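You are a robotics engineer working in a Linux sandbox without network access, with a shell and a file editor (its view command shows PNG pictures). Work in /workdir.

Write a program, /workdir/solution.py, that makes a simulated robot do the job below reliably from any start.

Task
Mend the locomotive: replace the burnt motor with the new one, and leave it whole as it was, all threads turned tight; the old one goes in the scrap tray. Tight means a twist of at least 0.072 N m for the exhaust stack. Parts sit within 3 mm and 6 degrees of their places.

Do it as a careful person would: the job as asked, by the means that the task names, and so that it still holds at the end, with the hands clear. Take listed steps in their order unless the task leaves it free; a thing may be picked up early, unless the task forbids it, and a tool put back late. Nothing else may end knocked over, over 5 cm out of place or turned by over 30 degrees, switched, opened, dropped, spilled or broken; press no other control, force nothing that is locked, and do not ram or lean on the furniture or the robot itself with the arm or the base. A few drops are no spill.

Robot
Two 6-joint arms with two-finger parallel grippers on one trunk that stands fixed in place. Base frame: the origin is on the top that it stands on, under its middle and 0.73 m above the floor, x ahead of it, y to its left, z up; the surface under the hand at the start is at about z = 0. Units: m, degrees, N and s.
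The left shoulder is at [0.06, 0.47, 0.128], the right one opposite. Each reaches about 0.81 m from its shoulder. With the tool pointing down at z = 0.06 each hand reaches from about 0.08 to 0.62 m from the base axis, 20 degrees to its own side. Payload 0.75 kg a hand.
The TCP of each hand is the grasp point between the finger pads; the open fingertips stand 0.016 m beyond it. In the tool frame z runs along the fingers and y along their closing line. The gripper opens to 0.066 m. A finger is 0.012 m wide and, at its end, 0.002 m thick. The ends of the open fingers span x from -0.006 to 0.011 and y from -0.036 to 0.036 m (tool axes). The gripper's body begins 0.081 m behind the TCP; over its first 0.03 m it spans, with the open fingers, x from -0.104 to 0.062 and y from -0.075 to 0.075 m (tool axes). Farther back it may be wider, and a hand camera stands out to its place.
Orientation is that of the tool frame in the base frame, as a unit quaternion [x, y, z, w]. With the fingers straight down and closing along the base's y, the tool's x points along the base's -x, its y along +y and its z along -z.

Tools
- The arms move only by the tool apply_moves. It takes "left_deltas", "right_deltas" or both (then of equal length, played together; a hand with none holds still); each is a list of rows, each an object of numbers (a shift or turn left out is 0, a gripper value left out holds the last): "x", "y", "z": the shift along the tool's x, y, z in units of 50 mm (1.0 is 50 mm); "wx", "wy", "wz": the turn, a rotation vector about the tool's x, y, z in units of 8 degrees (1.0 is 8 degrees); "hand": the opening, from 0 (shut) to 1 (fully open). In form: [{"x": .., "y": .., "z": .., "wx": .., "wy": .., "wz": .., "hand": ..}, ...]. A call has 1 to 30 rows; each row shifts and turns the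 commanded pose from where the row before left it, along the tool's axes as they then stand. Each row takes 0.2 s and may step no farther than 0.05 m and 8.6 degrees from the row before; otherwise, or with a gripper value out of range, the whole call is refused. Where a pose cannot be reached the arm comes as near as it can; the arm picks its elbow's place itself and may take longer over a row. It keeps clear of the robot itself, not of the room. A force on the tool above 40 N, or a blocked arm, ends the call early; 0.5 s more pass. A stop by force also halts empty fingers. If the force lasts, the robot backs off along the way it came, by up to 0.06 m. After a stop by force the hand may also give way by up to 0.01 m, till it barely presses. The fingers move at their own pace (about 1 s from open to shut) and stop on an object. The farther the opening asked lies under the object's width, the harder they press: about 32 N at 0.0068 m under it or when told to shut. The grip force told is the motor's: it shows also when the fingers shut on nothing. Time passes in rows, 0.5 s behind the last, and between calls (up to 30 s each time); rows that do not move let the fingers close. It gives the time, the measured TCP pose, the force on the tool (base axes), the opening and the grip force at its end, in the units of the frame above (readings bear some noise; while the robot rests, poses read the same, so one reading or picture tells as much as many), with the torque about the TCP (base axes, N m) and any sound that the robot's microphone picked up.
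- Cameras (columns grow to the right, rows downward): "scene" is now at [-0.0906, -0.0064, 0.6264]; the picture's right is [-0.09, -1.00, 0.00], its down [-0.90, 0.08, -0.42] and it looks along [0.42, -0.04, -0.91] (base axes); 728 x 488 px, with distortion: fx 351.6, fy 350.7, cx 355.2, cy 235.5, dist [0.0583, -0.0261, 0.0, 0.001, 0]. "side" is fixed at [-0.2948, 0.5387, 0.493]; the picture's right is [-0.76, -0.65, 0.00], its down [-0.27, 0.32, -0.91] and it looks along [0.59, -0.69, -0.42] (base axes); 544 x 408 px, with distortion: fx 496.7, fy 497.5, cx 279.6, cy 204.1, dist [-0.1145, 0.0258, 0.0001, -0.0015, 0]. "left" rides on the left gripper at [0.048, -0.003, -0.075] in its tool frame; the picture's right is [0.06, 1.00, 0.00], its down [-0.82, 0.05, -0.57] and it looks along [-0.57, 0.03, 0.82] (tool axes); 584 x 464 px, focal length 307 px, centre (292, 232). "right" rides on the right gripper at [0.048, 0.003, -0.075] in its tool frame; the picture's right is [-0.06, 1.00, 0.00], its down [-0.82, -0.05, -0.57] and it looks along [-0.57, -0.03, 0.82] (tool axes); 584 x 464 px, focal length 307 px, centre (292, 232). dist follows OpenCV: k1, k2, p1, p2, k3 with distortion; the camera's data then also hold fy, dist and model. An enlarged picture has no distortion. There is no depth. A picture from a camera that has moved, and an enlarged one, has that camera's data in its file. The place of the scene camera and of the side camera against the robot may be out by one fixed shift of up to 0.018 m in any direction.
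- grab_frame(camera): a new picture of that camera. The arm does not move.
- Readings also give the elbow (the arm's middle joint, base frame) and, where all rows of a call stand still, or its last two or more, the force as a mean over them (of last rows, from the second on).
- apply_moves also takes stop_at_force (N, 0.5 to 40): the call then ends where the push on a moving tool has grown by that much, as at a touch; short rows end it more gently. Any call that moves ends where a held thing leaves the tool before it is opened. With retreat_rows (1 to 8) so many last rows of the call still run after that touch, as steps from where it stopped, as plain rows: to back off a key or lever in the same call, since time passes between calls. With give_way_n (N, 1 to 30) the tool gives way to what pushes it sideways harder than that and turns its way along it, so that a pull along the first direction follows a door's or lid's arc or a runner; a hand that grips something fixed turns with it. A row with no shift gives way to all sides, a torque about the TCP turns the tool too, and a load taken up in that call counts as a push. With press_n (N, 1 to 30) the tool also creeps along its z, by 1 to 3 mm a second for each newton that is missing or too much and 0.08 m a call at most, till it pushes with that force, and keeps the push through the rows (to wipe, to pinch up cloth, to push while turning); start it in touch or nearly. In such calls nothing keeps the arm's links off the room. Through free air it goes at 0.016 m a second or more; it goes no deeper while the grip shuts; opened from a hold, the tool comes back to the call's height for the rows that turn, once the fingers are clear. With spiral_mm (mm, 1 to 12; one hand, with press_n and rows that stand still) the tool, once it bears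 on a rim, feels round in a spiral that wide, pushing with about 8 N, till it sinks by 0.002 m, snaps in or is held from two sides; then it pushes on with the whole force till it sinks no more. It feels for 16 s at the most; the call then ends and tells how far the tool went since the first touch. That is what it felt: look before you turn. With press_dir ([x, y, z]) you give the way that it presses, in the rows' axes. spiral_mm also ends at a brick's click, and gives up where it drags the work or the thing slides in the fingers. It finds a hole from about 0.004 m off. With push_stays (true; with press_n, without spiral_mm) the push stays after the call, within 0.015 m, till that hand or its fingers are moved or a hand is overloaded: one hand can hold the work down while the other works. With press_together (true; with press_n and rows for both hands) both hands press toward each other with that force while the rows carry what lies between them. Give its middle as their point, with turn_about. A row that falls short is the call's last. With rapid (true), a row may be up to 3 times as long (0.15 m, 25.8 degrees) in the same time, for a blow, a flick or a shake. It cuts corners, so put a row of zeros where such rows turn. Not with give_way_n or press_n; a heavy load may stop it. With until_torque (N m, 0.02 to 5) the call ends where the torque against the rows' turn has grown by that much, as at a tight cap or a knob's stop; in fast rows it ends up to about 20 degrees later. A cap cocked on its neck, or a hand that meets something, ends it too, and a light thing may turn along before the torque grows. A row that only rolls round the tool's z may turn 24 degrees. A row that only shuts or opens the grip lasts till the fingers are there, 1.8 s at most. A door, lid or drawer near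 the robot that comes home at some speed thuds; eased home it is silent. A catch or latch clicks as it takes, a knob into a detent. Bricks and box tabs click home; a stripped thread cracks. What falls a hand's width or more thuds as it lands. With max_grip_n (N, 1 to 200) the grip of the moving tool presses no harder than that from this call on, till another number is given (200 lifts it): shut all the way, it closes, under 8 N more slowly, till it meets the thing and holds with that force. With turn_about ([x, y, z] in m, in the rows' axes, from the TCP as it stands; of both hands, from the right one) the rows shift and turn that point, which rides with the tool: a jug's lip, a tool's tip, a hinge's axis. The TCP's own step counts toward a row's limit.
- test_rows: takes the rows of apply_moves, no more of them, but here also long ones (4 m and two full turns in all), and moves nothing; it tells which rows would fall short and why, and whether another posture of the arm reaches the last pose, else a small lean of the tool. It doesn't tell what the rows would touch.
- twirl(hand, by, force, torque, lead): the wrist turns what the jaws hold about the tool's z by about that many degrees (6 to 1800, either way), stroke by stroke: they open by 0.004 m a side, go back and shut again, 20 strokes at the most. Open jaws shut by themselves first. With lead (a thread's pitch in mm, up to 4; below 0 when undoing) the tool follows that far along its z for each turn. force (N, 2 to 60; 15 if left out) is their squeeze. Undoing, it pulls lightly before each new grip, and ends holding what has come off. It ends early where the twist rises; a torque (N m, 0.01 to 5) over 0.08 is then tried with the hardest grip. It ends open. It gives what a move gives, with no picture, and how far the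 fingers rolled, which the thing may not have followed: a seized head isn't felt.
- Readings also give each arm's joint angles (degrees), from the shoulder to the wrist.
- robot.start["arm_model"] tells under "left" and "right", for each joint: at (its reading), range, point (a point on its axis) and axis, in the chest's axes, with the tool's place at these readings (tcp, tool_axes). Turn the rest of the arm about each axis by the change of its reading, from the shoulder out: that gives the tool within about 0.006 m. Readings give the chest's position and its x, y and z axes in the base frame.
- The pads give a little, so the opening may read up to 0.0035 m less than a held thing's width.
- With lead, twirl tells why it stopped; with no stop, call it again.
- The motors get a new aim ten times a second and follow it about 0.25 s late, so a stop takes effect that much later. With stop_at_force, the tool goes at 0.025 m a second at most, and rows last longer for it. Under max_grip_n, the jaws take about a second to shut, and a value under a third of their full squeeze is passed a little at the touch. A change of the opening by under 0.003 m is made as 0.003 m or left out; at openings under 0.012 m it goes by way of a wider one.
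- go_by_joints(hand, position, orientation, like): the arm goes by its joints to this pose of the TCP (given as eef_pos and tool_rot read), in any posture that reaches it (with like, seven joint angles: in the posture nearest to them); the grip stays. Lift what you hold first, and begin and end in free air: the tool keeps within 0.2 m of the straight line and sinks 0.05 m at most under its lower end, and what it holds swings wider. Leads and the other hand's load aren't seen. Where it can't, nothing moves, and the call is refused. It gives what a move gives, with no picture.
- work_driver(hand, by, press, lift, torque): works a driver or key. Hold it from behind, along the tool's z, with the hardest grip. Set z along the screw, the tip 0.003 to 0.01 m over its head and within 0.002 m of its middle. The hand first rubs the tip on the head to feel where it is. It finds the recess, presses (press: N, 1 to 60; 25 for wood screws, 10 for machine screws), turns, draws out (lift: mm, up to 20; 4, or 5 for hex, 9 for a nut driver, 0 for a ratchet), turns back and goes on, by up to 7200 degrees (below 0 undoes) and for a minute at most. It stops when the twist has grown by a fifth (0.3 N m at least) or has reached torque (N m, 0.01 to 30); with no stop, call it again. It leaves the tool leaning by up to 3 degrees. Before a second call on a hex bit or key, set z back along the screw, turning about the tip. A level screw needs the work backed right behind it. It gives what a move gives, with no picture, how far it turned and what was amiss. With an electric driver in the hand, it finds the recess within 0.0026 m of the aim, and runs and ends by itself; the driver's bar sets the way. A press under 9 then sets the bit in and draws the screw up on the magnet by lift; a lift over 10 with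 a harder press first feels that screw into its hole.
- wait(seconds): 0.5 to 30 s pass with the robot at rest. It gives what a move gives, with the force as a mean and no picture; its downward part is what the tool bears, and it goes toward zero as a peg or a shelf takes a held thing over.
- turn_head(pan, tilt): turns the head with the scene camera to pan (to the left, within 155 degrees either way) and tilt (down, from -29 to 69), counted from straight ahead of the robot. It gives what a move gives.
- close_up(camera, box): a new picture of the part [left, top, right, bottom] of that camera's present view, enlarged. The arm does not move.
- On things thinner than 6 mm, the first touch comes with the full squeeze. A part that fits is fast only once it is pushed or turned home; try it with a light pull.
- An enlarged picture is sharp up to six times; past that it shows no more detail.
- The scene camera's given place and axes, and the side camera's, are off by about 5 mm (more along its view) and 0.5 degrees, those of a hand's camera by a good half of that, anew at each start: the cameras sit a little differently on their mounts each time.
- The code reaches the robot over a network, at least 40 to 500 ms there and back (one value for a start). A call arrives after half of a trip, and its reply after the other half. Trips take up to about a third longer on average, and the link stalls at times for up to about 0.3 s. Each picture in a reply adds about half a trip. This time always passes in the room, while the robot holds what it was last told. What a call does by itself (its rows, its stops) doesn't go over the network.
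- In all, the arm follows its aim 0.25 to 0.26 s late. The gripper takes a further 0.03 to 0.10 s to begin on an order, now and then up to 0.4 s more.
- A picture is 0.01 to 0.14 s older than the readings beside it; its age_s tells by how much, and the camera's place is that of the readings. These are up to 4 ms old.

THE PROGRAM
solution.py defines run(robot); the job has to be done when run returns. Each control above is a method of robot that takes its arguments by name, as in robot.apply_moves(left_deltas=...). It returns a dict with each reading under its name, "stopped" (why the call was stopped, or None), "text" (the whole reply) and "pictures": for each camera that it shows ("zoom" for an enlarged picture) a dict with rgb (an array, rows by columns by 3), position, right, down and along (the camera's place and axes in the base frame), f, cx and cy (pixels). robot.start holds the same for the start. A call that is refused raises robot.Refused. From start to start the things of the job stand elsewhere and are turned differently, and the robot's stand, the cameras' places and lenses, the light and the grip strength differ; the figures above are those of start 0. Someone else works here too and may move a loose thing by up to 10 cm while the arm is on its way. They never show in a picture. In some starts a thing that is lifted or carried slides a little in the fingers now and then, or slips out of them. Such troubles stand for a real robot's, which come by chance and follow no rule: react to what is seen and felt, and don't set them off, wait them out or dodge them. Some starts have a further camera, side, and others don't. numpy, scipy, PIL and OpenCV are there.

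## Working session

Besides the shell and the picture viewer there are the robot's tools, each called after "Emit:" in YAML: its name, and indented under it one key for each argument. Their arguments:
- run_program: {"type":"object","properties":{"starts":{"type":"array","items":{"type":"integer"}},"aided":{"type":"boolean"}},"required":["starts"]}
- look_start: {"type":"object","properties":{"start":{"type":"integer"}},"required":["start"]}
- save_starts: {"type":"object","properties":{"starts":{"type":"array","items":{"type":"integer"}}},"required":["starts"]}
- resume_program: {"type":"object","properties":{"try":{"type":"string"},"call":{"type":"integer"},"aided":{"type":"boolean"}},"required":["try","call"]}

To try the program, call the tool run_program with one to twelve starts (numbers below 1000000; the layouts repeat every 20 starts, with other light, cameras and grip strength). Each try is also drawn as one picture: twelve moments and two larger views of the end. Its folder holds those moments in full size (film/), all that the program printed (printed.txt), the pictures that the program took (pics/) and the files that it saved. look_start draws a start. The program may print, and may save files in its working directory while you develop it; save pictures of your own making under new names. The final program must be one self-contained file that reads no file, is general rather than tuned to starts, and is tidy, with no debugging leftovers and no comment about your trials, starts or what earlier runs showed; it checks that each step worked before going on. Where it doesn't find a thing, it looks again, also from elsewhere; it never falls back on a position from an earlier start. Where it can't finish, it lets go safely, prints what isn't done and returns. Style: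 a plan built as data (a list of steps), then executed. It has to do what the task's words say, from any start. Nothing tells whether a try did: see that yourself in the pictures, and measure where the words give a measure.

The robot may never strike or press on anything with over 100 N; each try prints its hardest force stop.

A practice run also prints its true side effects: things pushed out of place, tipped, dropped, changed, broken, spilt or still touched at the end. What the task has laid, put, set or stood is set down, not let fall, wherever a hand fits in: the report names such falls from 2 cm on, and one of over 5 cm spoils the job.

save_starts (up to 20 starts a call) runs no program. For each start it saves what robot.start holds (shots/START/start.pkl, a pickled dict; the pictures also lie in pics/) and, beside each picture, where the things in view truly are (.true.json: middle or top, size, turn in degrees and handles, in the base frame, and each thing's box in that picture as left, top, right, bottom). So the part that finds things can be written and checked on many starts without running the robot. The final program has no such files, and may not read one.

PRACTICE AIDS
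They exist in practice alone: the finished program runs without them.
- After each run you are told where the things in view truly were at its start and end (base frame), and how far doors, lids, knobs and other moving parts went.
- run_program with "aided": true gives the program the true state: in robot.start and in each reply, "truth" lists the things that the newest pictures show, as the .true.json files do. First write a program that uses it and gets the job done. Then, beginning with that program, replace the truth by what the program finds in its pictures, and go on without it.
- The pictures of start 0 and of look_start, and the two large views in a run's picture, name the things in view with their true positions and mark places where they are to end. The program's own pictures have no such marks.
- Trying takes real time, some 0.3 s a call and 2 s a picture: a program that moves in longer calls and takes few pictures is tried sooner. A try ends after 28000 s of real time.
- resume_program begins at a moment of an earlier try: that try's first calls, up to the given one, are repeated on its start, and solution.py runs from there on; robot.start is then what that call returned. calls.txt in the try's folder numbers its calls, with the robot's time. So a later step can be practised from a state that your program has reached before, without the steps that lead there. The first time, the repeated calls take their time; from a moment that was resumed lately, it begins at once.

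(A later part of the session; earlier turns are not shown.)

```bash
cd /workdir; awk '/STEP 3/{f=1} f' runs/042_start56/log.txt | head -50 | cut -c1-170; echo; awk '/STEP 3/{f=1} f' runs/042_start54/log.txt | head -36 | cut -c1-170
```

```text
[116] === STEP 3 lift off the bonnet sim 253.5 real 397 pics 22
[116]   choose engine bonnet right w 56 pt [ 3. -0. 32.] tool down [-0.  0.  1.] part down [-0. -0. -1.] rest [-0. -0. -1.] usual
[116]   find right locomotive
[119]    L026 l locomot s=0.94 c=0.91 v=4.1 d=[ 0.9  0.5 -0.4 -0.1  0.1  0. ] T[286 -38  56]y-122t0
[119]   choose engine bonnet right w 56 pt [ 3. -0. 32.] tool down [ 0. -0.  1.] part down [ 0.  0. -1.] rest [-0. -0. -1.] usual
[119]   reach_for right engine bonnet
[121]    L027 l locomot s=0.92 c=0.94 v=2.9 d=[ 0.   0.3  0.4  0.  -0.  -0. ] T[286 -38  56]y-122t0
[123]    settle 1 [-0.8 -0.3  0.5 -0.   0.   0.2]
[124]    shut 0.0553 21.2
[125]   lift right
[127]    L028 l bonnet s=0.89 c=0.95 v=1.7 d=[0.3 0.1 0.4 0.  0.2 0.1] T[273 -59  87]y-122t1
[127]    L029 l bonnet s=0.89 c=0.95 v=1.7 d=[0.3 0.1 0.4 0.  0.2 0.1] T[273 -59  87]y-122t1
[127]   park right
[127]   spot [ 335. -230.    0.    0.    0.  -60.]
[128] STOPPED apply_moves stopped in row 9 (right hand): the held thing left the tool; the commanded pose is now the measured one
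[128] TEXT apply_moves ['stopped in row 9 (right hand): the held thing left the tool; the commanded pose is now the measured one']
[128] PRINT Trying to lift off the bonnet: the right hand was stopped: stopped in row 9 (right hand): the held thing left the tool; the commanded pose is now the measured
[128]   recover right
[130]    shut 0.0 15.4
[132]   find right locomotive
[134]    L030 l locomot s=0.30 c=0.85 v=3.4 BAD d=[ 1.   0.4  0.8 -0.  -0.1  0.4] T[286 -38  56]y-122t0
[135]    L031 s locomot s=0.29 c=0.83 v=3.9 BAD d=[ 283.5  -43.6    1.3    0.1    0.2 -124.6] T[286 -38  56]y-122t0
[135]   search right locomotive
[138]    L032 s locomot s=0.55 c=0.77 v=10.7 d=[ 287.2  -38.     8.6   -0.3    0.2 -122.9] T[286 -38  56]y-122t0
[140]    L033 l locomot s=0.29 c=0.83 v=3.5 BAD d=[ 4.7  0.1 -0.7 -0.1 -0.2 -1.6] T[286 -38  56]y-122t0
[141]    L034 s locomot s=0.30 c=0.82 v=3.5 BAD d=[ 284.8  -42.3   -1.1    0.    -0.2 -124.5] T[286 -38  56]y-122t0
[141]   search right locomotive
[144]    L035 s locomot s=0.57 c=0.73 v=10.6 d=[ 287.3  -38.     8.6   -0.2    0.3 -122.8] T[286 -38  56]y-122t0
[146]    L036 l locomot s=0.31 c=0.82 v=3.6 BAD d=[ 5.7  1.   0.1  0.4  0.5 -1.6] T[286 -38  56]y-122t0
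[147]    L037 s locomot s=0.31 c=0.82 v=3.5 BAD d=[ 284.3  -44.8    1.6    0.2    0.2 -124.4] T[286 -38  56]y-122t0
[147]   search right locomotive
[150]    L038 s locomot s=0.58 c=0.73 v=10.6 d=[ 287.2  -38.     8.6   -0.2    0.3 -122.8] T[286 -38  56]y-122t0
[152]    L039 l locomot s=0.30 c=0.83 v=3.6 BAD d=[ 6.2  0.3  0.4 -0.3  0.6 -1.7] T[286 -38  56]y-122t0
[153]    L040 s locomot s=0.31 c=0.83 v=3.6 BAD d=[ 284.2  -44.3    0.2    0.5    0.2 -124.4] T[286 -38  56]y-122t0
[153]   search right locomotive
[156]    L041 s locomot s=0.57 c=0.72 v=10.6 d=[ 287.3  -38.     8.6   -0.2    0.3 -122.8] T[286 -38  56]y-122t0
[156] PRINT Trying to lift off the bonnet: the locomotive was not found.
[156]   recover right
[159]   find right locomotive
[161]    L042 l locomot s=0.30 c=0.81 v=3.5 BAD d=[ 6.8  1.1  0.5  0.1  0.4 -1.7] T[286 -38  56]y-122t0
[162]    L043 s locomot s=0.33 c=0.81 v=3.5 BAD d=[ 284.7  -44.5   -0.8    0.5    0.1 -124.4] T[286 -38  56]y-122t0
[162]   search right locomotive
[165]    L044 s locomot s=0.57 c=0.73 v=10.6 d=[ 287.3  -38.     8.6   -0.2    0.3 -122.9] T[286 -38  56]y-122t0
[167]    L045 l locomot s=0.30 c=0.81 v=3.6 BAD d=[ 5.9  1.3  0.1  0.3  0.5 -1.6] T[286 -38  56]y-122t0
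[168]    L046 s locomot s=0.31 c=0.82 v=3.7 BAD d=[ 285.   -44.2   -0.3    0.4    0.2 -124.3] T[286 -38  56]y-122t0
[168]   search right locomotive
[171]    L047 s locomot s=0.57 c=0.73 v=10.5 d=[ 287.3  -38.     8.6   -0.2    0.3 -122.8] T[286 -38  56]y-122t0
[173]    L048 l locomot s=0.31 c=0.83 v=3.5 BAD d=[ 5.8  0.6  0.3  0.   0.6 -1.7] T[286 -38  56]y-122t0
[174]    L049 s locomot s=0.33 c=0.82 v=3.5 BAD d=[ 284.3  -44.     0.4    0.3    0.2 -124.4] T[286 -38  56]y-122t0
[174]   search right locomotive

[114] === STEP 3 lift off the bonnet sim 259.2 real 405 pics 22
[114] WILL DROP after 170
[114]   choose engine bonnet right w 56 pt [ 3. -0. 32.] tool down [0. 0. 1.] part down [ 0. -0. -1.] rest [-0. -0. -1.] usual
[114]   find right locomotive
[117]    L026 l locomot s=0.95 c=0.74 v=3.8 d=[ 1.  -0.5 -0.1  0.  -0.1  0.7] T[219   0  56]y-155t0
[117]   choose engine bonnet right w 56 pt [ 3. -0. 32.] tool down [-0.  0.  1.] part down [-0. -0. -1.] rest [-0. -0. -1.] usual
[117]   reach_for right engine bonnet
[119]    L027 l locomot s=0.92 c=0.94 v=2.9 d=[ 0.   0.3 -0.3  0.  -0.  -0.1] T[219   0  56]y-155t0
[120]    settle 0 [-0.4 -0.8 -0.5  0.   0.1  0.1]
[121]    shut 0.0554 19.2
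[122]   lift right
[124]    L028 l bonnet s=0.91 c=0.97 v=1.7 d=[ 0.2  0.   0.3 -0.1  0.3  0.3] T[196 -12  86]y-155t1
[124]    L029 l bonnet s=0.91 c=0.97 v=1.7 d=[ 0.2  0.   0.3 -0.1  0.3  0.2] T[196 -12  86]y-155t1
[124]   park right
[124]   spot [ 245. -125.    0.    0.    0. -150.]
[126] INJECTED engine bonnet [ 226.9  -72.1  127.5   -0.2    0.2 -153.2] w 0.0
[126] PRINT Trying to lift off the bonnet: the right hand was stopped: the held thing left the tool.
[126]   recover right
[128]    shut 0.0 0.0
[130]   find right locomotive
[132]    L030 l locomot s=0.22 c=0.58 v=9.5 BAD d=[-0.6 -0.1 -0.4 -0.1  0.3  0.2] T[220   0  56]y-155t0
[133]    L031 s locomot s=0.28 c=0.42 v=11.1 BAD d=[ 477.2   -7.6    1.4    0.3    0.2 -121.7] T[220   0  56]y-155t0
[133]   search right locomotive
[136]    L032 s locomot s=0.40 c=0.68 v=6.7 BAD d=[344.6  58.    1.6   0.2   0.1  25. ] T[220   0  56]y-155t0
[136] PRINT Trying to lift off the bonnet: the locomotive was not found.
[136]   recover right
[139]   find right locomotive
[141]    L033 l locomot s=0.22 c=0.56 v=9.4 BAD d=[-0.8  0.4 -0.   0.1  0.4  0.1] T[220   0  56]y-155t0
[142]    L034 s locomot s=0.27 c=0.42 v=11.3 BAD d=[ 475.4   -5.1    2.5    0.3    0.4 -121. ] T[220   0  56]y-155t0
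[142]   search right locomotive
[145]    L035 s locomot s=0.43 c=0.58 v=14.9 BAD d=[ 223.9    1.8    1.6   -0.2    0.5 -155. ] T[220   0  56]y-155t0
[145] PRINT Trying to lift off the bonnet: the locomotive was not found.
[145]   recover right
[148]   find right locomotive
[150]    L036 l locomot s=0.22 c=0.59 v=9.6 BAD d=[-0.7  0.  -0.3 -0.1  0.4  0.2] T[220   0  56]y-155t0
[151]    L037 s locomot s=0.19 c=0.49 v=10.2 BAD d=[ 453.9  -17.1    3.2    0.1    0.5 -172.9] T[220   0  56]y-155t0
```

```bash
cd /workdir; awk '/INJECTED/{f=1} f' runs/042_start58/log.txt | head -48 | cut -c1-190; awk '$1>=105 && $1<=145' runs/042_start58/trace.txt | cut -c1-200
```

```text
[90] INJECTED exhaust stack [ 228.4 -228.9   37.3   -0.     0.    29.9] w 0.0
[90] PRINT Trying to unscrew the exhaust stack: the right hand was stopped: the held thing left the tool.
[90]   recover right
[92]    shut 0.0 20.7
[94]   find right locomotive
[96]    L026 l locomot s=0.94 c=0.95 v=3.4 d=[-0.1 -0.9 -0.3 -0.4  0.2  1. ] T[261 -96  56]y-37t0
[96]   find right exhaust stack
[96]   hunt right exhaust stack
[103]   H01 study exhaust stack lead [ 228.2 -229.6    0. ] score 0.51 mid [ 216. -256.   12.] down [-0.97 -0.25 -0.01] T[ 215 -258   10]y-28t90 41s
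[105]   O01 T[ 215 -258   10]y-28t90
[107]   O02 T[ 215 -258   10]y-28t90
[110]   O03 T[ 215 -258   10]y-28t90
[110]   spots [ 222. -253.    0.] [ 216. -246.    0.] [ 213. -259.    0.] [ 312. -174.    0.] [177. -87.  78.] [ 275. -352.   19.] [ 228. -123.    0.] [ 299. -170.   38.]
[117]   H02 study exhaust stack lead [ 221.9 -252.6    0. ] score 0.78 mid [ 216. -256.   11.] down [ 0.86  0.5  -0.  ] T[ 215 -258   10]y-28t90 39s
[117]   choose exhaust stack right w 19 pt [ 0.  0. 13.] tool down [-0.04 -0.01  1.  ] part down [ 1.    0.01 -0.  ] rest [ 1. -0. -0.] 
[117]   reach_for right exhaust stack
[119]    L027 l stack s=0.76 c=0.97 v=3.3 d=[ 1.5 -0.3  0.4 -0.7  2.4 -0.5] T[ 215 -258   10]y-28t90
[123]    settle 3 [ 0.4 -0.3  0.9 -0.   0.3  0. ]
[124]    shut 0.0185 33.3
[125]   lift right
[127]    L028 l stack s=0.77 c=0.93 v=2.7 d=[-0.3  0.1  0.5 -0.4 -1.8 -0. ] T[ 214 -257   41]y-28t90
[127]    L029 l stack s=0.78 c=0.93 v=2.7 d=[-0.3  0.1  0.5 -0.4 -1.9 -0. ] T[ 214 -257   41]y-28t90
[127]    NOT well held [  12.6   -0.2   10.3 -178.3  -89.5  178. ]
[127]   park right
[127]   spot [ 185. -275.    0.    0.    0.  -90.]
[136]    lower None 26.9/2 25.6/3 23.1/1 21.9/2 19.9/3 19.0/8 19.0/12
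[136]   release right
[139]   find right exhaust stack
[139]   hunt right exhaust stack
[146]   H03 study exhaust stack lead [ 185.  -257.     9.7] score 0.87 mid [ 182. -279.    9.] down [-0.96 -0.27  0.03] T[ 182 -280   10]y-1t90 38s
[146]   choose exhaust stack right w 19 pt [ 0.  0. 13.] tool down [-0.64  0.01  0.77] part down [-1.   -0.01  0.03] rest [-0. -0. -1.] 
[146]   reach_for right exhaust stack
[148] TEXT apply_moves ["right hand out of reach, approached as far as the arm can: row 18 (row 18: the arm would meet the robot's body; short by 0.011 m and 0.0 degrees)"]
[148] PRINT Trying to unscrew the exhaust stack: the right hand was stopped: right hand out of reach, approached as far as the arm can: row 18 (row 18: the arm would meet the robot's body; s
[148]   recover right
[151]   find right locomotive
[154]    L030 l locomot s=0.92 c=0.95 v=3.4 d=[ 0.   0.2  0.1 -0.3  0.1 -0.1] T[261 -96  56]y-37t0
[154]   find right exhaust stack
[154]   hunt right exhaust stack
[161]   H04 study exhaust stack lead [ 182.7 -260.7   10.1] score 0.81 mid [ 183. -279.    9.] down [ 1.   -0.04  0.04] T[ 182 -280   10]y-1t90 40s
[161]   choose exhaust stack right w 19 pt [ 0.  0. 13.] tool down [-0.53 -0.04  0.85] part down [ 1.   -0.04  0.04] rest [-0. -0. -1.] 
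[161]   reach_for right exhaust stack
[163] TEXT apply_moves ["right hand out of reach, approached as far as the arm can: row 16 (row 16: the arm would meet the robot's body; short by 0.017 m and 3.0 degrees)"]
[163] PRINT Trying to unscrew the exhaust stack: the right hand was stopped: right hand out of reach, approached as far as the arm can: row 16 (row 16: the arm would meet the robot's body; s
[163]   recover right
[166]   find right locomotive
[169]    L031 l locomot s=0.94 c=0.94 v=3.5 d=[ 0.2  0.   0.1 -0.4  0.1  0.1] T[261 -96  56]y-37t0
[169]   find right exhaust stack
106 apply 26 r 328.7 [ 187.5 -157.8  224.9] F [1.4, 0.8, 1.1] T [-0.23, 0.12, 0.01] w 0.066 0.1 q [ 68.5  -3.7  95.   -1.2  89.5 131.1] aim [ 68.5  -3.9  94.3  -0.9  89.8 131.5]  
108 apply 30 r 336.4 [ 278.5 -203.3  223.9] F [-3.4, -3.5, -1.7] T [-0.14, 0.06, -0.01] w 0.066 0.0 q [ 51.4  -2.1  93.3  -1.3  89.9 -51.6] aim [  43.6   -1.8   91.9   -1.    90.1 -133.2]  
109 apply 16 r 340.5 [ 315.4 -232.7  223. ] F [-1.9, -2.1, -2.4] T [0.07, -0.17, 0.03] w 0.066 0.0 q [  43.6   -1.3   92.6   -1.2   89.9 -133.8] aim [  43.6   -1.8   91.9   -1.    90.1 -133.2]  
111 apply 24 r 347.0 [ 206.5 -287.1  120.3] F [3.9, 4.1, 0.6] T [-0.19, 0.09, 0.04] w 0.066 0.1 q [ 52.1 -19.  130.7  -1.   69.2  -5.1] aim [ 52.4 -19.8 130.   -0.9  69.9  -4.3]  
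113 apply 24 r 360.6 [ 204.8 -221.7  122.5] F [0.5, 1.2, 0.0] T [-0.15, 0.14, -0.02] w 0.066 0.1 q [ 60.6  -9.1 121.   -1.2  68.8 123.4] aim [ 60.3  -9.7 120.3  -1.   69.4 123.7]  
115 apply 30 r 375.7 [ 248.5 -245.3  122.1] F [-4.8, -3.5, -2.5] T [0.03, 0.06, -0.03] w 0.066 0.0 q [ 50.7  -8.  119.9  -1.2  68.9 -69.4] aim [  47.6   -8.4  118.9   -1.    69.5 -129. ]  
116 apply 12 r 379.0 [ 261.3 -255.1  123.3] F [1.5, 3.6, 1.3] T [-0.12, 0.05, 0.05] w 0.066 0.1 q [  47.6   -7.8  119.4   -1.2   69.3 -129.4] aim [  47.6   -8.4  118.9   -1.    69.5 -129. ]  
118 apply 26 r 409.6 [ 224.5 -251.1   55.2] F [-2.6, -3.6, -0.9] T [0.23, -0.13, -0.01] w 0.031 0.1 q [ 53.8  -3.6 129.6  -1.2  56.7  -5.7] aim [ 54.3  -4.1 129.   -1.   57.3  -5.1]  
120 apply 12 r 414.1 [ 222.2 -250.    19.9] F [1.7, 1.7, 1.3] T [-0.09, 0.15, -0.06] w 0.031 0.1 q [ 54.    0.1 133.9  -0.8  46.8  -6.9] aim [ 54.2  -0.7 133.6  -0.5  47.1  -6.1]  
121 apply 1 r 415.1 [ 222.1 -250.1   19.9] F [3.0, 4.6, 0.2] T [-0.14, 0.07, 0.05] w 0.031 0.1 q [ 54.    0.1 133.9  -0.8  46.8  -6.7] aim [ 54.2  -0.8 133.7  -0.5  47.1  -6.1]  
122 apply 1 r 416.3 [ 222.  -250.3   19.7] F [5.0, 4.8, 0.2] T [-0.28, 0.12, 0.05] w 0.031 0.1 q [ 54.    0.1 134.   -0.7  46.7  -6.7] aim [ 54.3  -0.8 133.8  -0.5  47.1  -6.1]  
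123 apply 1 r 417.4 [ 221.4 -251.2   18.9] F [4.5, 5.6, -1.6] T [-0.17, 0.05, 0.0] w 0.031 0.1 q [ 54.    0.  134.2  -0.7  46.7  -6.7] aim [ 54.3  -0.9 133.9  -0.5  47.1  -6.1]  
124 apply 2 r 419.1 [ 221.  -251.5   18.8] F [4.4, 4.8, -0.1] T [-0.12, 0.08, 0.06] w 0.0185 33.3 q [ 54.    0.  134.2  -0.7  46.7  -6.7] aim [ 54.3  -0.9 133.9  -0.5  47.1  -6.1]  
125 apply 8 r 421.6 [ 220.6 -251.5   29.5] F [1.6, 0.7, -1.8] T [0.04, -0.07, 0.03] w 0.0185 33.1 q [ 54.   -1.5 133.5  -0.5  49.1  -6.5] aim [ 54.1  -2.3 133.   -0.5  49.5  -6.1] exhaust stack T[ 215
126 apply 8 r 424.1 [ 220.2 -250.7   50. ] F [2.0, 2.3, -1.3] T [-0.05, -0.03, 0.05] w 0.0185 33.2 q [ 54.1  -4.3 131.6  -0.5  53.9  -5.9] aim [ 54.2  -5.1 131.4  -0.4  53.9  -5.8] exhaust stack T[ 21
128 apply 13 r 429.6 [ 187.3 -270.    28.4] F [-0.8, -2.8, -1.0] T [0.13, 0.0, -0.04] w 0.0185 33.8 q [ 58.5  -7.2 140.3  -1.7  47.9 -27.5] aim [ 59.   -7.6 139.6  -1.4  48.5 -27.1] exhaust stack T[ 1
129 apply 4 r 431.3 [ 187.  -269.8   28.4] F [0.2, -1.0, 2.2] T [-0.16, 0.06, 0.07] w 0.0185 33.3 q [ 58.6  -7.2 140.2  -1.6  47.9 -27.5] aim [ 59.   -7.  139.6  -1.4  48.5 -27.1] exhaust stack T[ 185
130 apply 4 r 433.0 [ 186.6 -270.5   26.5] F [-0.5, -2.9, 1.5] T [0.04, -0.04, 0.01] w 0.0185 32.5 q [ 58.6  -6.6 140.2  -1.6  47.9 -27.6] aim [ 59.   -6.5 139.6  -1.4  48.5 -27.1] exhaust stack T[ 18
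131 apply 4 r 434.7 [ 186.2 -270.8   25.2] F [0.4, -1.8, 3.4] T [-0.17, 0.14, -0.01] w 0.0185 32.6 q [ 58.6  -6.3 140.3  -1.6  47.9 -27.6] aim [ 59.   -6.  139.6  -1.4  48.5 -27.1] exhaust stack T[ 18
132 apply 4 r 436.6 [ 185.9 -271.5   22.7] F [-2.2, -4.2, 1.6] T [-0.03, 0.02, -0.01] w 0.0185 32.9 q [ 58.6  -5.7 140.2  -1.6  47.9 -27.6] aim [ 59.   -5.5 139.6  -1.4  48.5 -27.1] exhaust stack T[ 1
133 apply 4 r 438.2 [ 185.2 -272.1   21.5] F [-3.0, -1.6, 0.8] T [0.0, 0.01, -0.05] w 0.0185 32.9 q [ 58.6  -5.4 140.2  -1.6  47.9 -27.6] aim [ 59.   -5.1 139.6  -1.4  48.5 -27.1] exhaust stack T[ 183
134 apply 4 r 439.9 [ 185.  -272.7   19.5] F [-1.3, -4.1, 3.2] T [0.31, -0.1, -0.04] w 0.0185 33.0 q [ 58.8  -4.9 140.2  -1.8  48.  -27.3] aim [ 59.   -4.6 139.6  -1.4  48.5 -27.1] exhaust stack T[ 18
135 apply 4 r 441.6 [ 184.9 -272.8   18.7] F [-3.5, -5.1, 8.1] T [0.26, -0.19, 0.02] w 0.0185 32.9 q [ 58.7  -4.6 140.   -1.7  48.2 -27.4] aim [ 59.   -4.1 139.6  -1.4  48.5 -27.1] exhaust stack T[ 18
136 apply 4 r 443.3 [ 184.9 -272.6   18.7] F [-0.9, -4.6, 11.7] T [-0.01, -0.04, 0.05] w 0.0185 32.5 q [ 58.7  -4.5 140.   -1.7  48.3 -27.4] aim [ 59.   -3.6 139.6  -1.4  48.5 -27.1] exhaust stack T[ 
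137 apply 1 r 444.4 [ 184.9 -272.5   18.7] F [-1.7, -1.5, 1.3] T [0.1, -0.05, 0.01] w 0.0185 33.1 q [ 58.8  -4.5 139.9  -1.8  48.3 -27.2] aim [ 59.   -5.1 139.4  -1.5  48.6 -26.8]  
138 apply 1 r 445.6 [ 185.  -272.3   18.8] F [-0.2, -0.9, -1.4] T [-0.07, 0.0, -0.01] w 0.0315 0.1 q [ 58.8  -4.5 139.9  -1.8  48.3 -27.2] aim [ 59.   -5.1 139.4  -1.5  48.6 -26.8]  
139 apply 9 r 448.3 [ 185.1 -274.5   52.6] F [2.0, 0.2, -1.6] T [0.08, -0.02, 0.03] w 0.0315 0.1 q [ 58.5 -10.1 137.5  -1.6  56.2 -27.9] aim [ 58.9 -10.1 136.5  -1.4  56.6 -27. ]  
140 apply 12 r 451.9 [ 168.8 -309.2  116.9] F [1.8, 1.6, -1.5] T [0.02, 0.04, 0.04] w 0.066 0.0 q [ 57.  -21.9 134.2  -1.   75.5   0. ] aim [ 57.4 -21.9 133.3  -0.9  75.8   0.6]  
142 apply 24 r 466.0 [ 167.3 -243.2  115.6] F [-1.8, -2.4, -1.4] T [0.03, 0.06, -0.01] w 0.066 0.0 q [ 65.4 -15.3 128.4  -1.   67.8 128.2] aim [ 65.4 -15.4 127.4  -0.9  68.2 128.5]  
144 apply 30 r 481.1 [ 211.  -263.1  116.4] F [-2.7, -4.8, -4.1] T [0.22, -0.13, 0.0] w 0.066 0.2 q [ 54.9 -14.5 127.6  -1.4  67.7 -60.5] aim [  50.8  -14.9  126.9   -1.    68.2 -126.2]  
145 apply 13 r 484.5 [ 225.  -273.4  117.5] F [2.0, 4.3, 1.2] T [-0.2, 0.13, 0.0] w 0.066 0.1 q [  50.9  -14.5  127.3   -1.3   67.9 -126.2] aim [  50.8  -14.9  126.9   -1.    68.2 -126.2]  
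```

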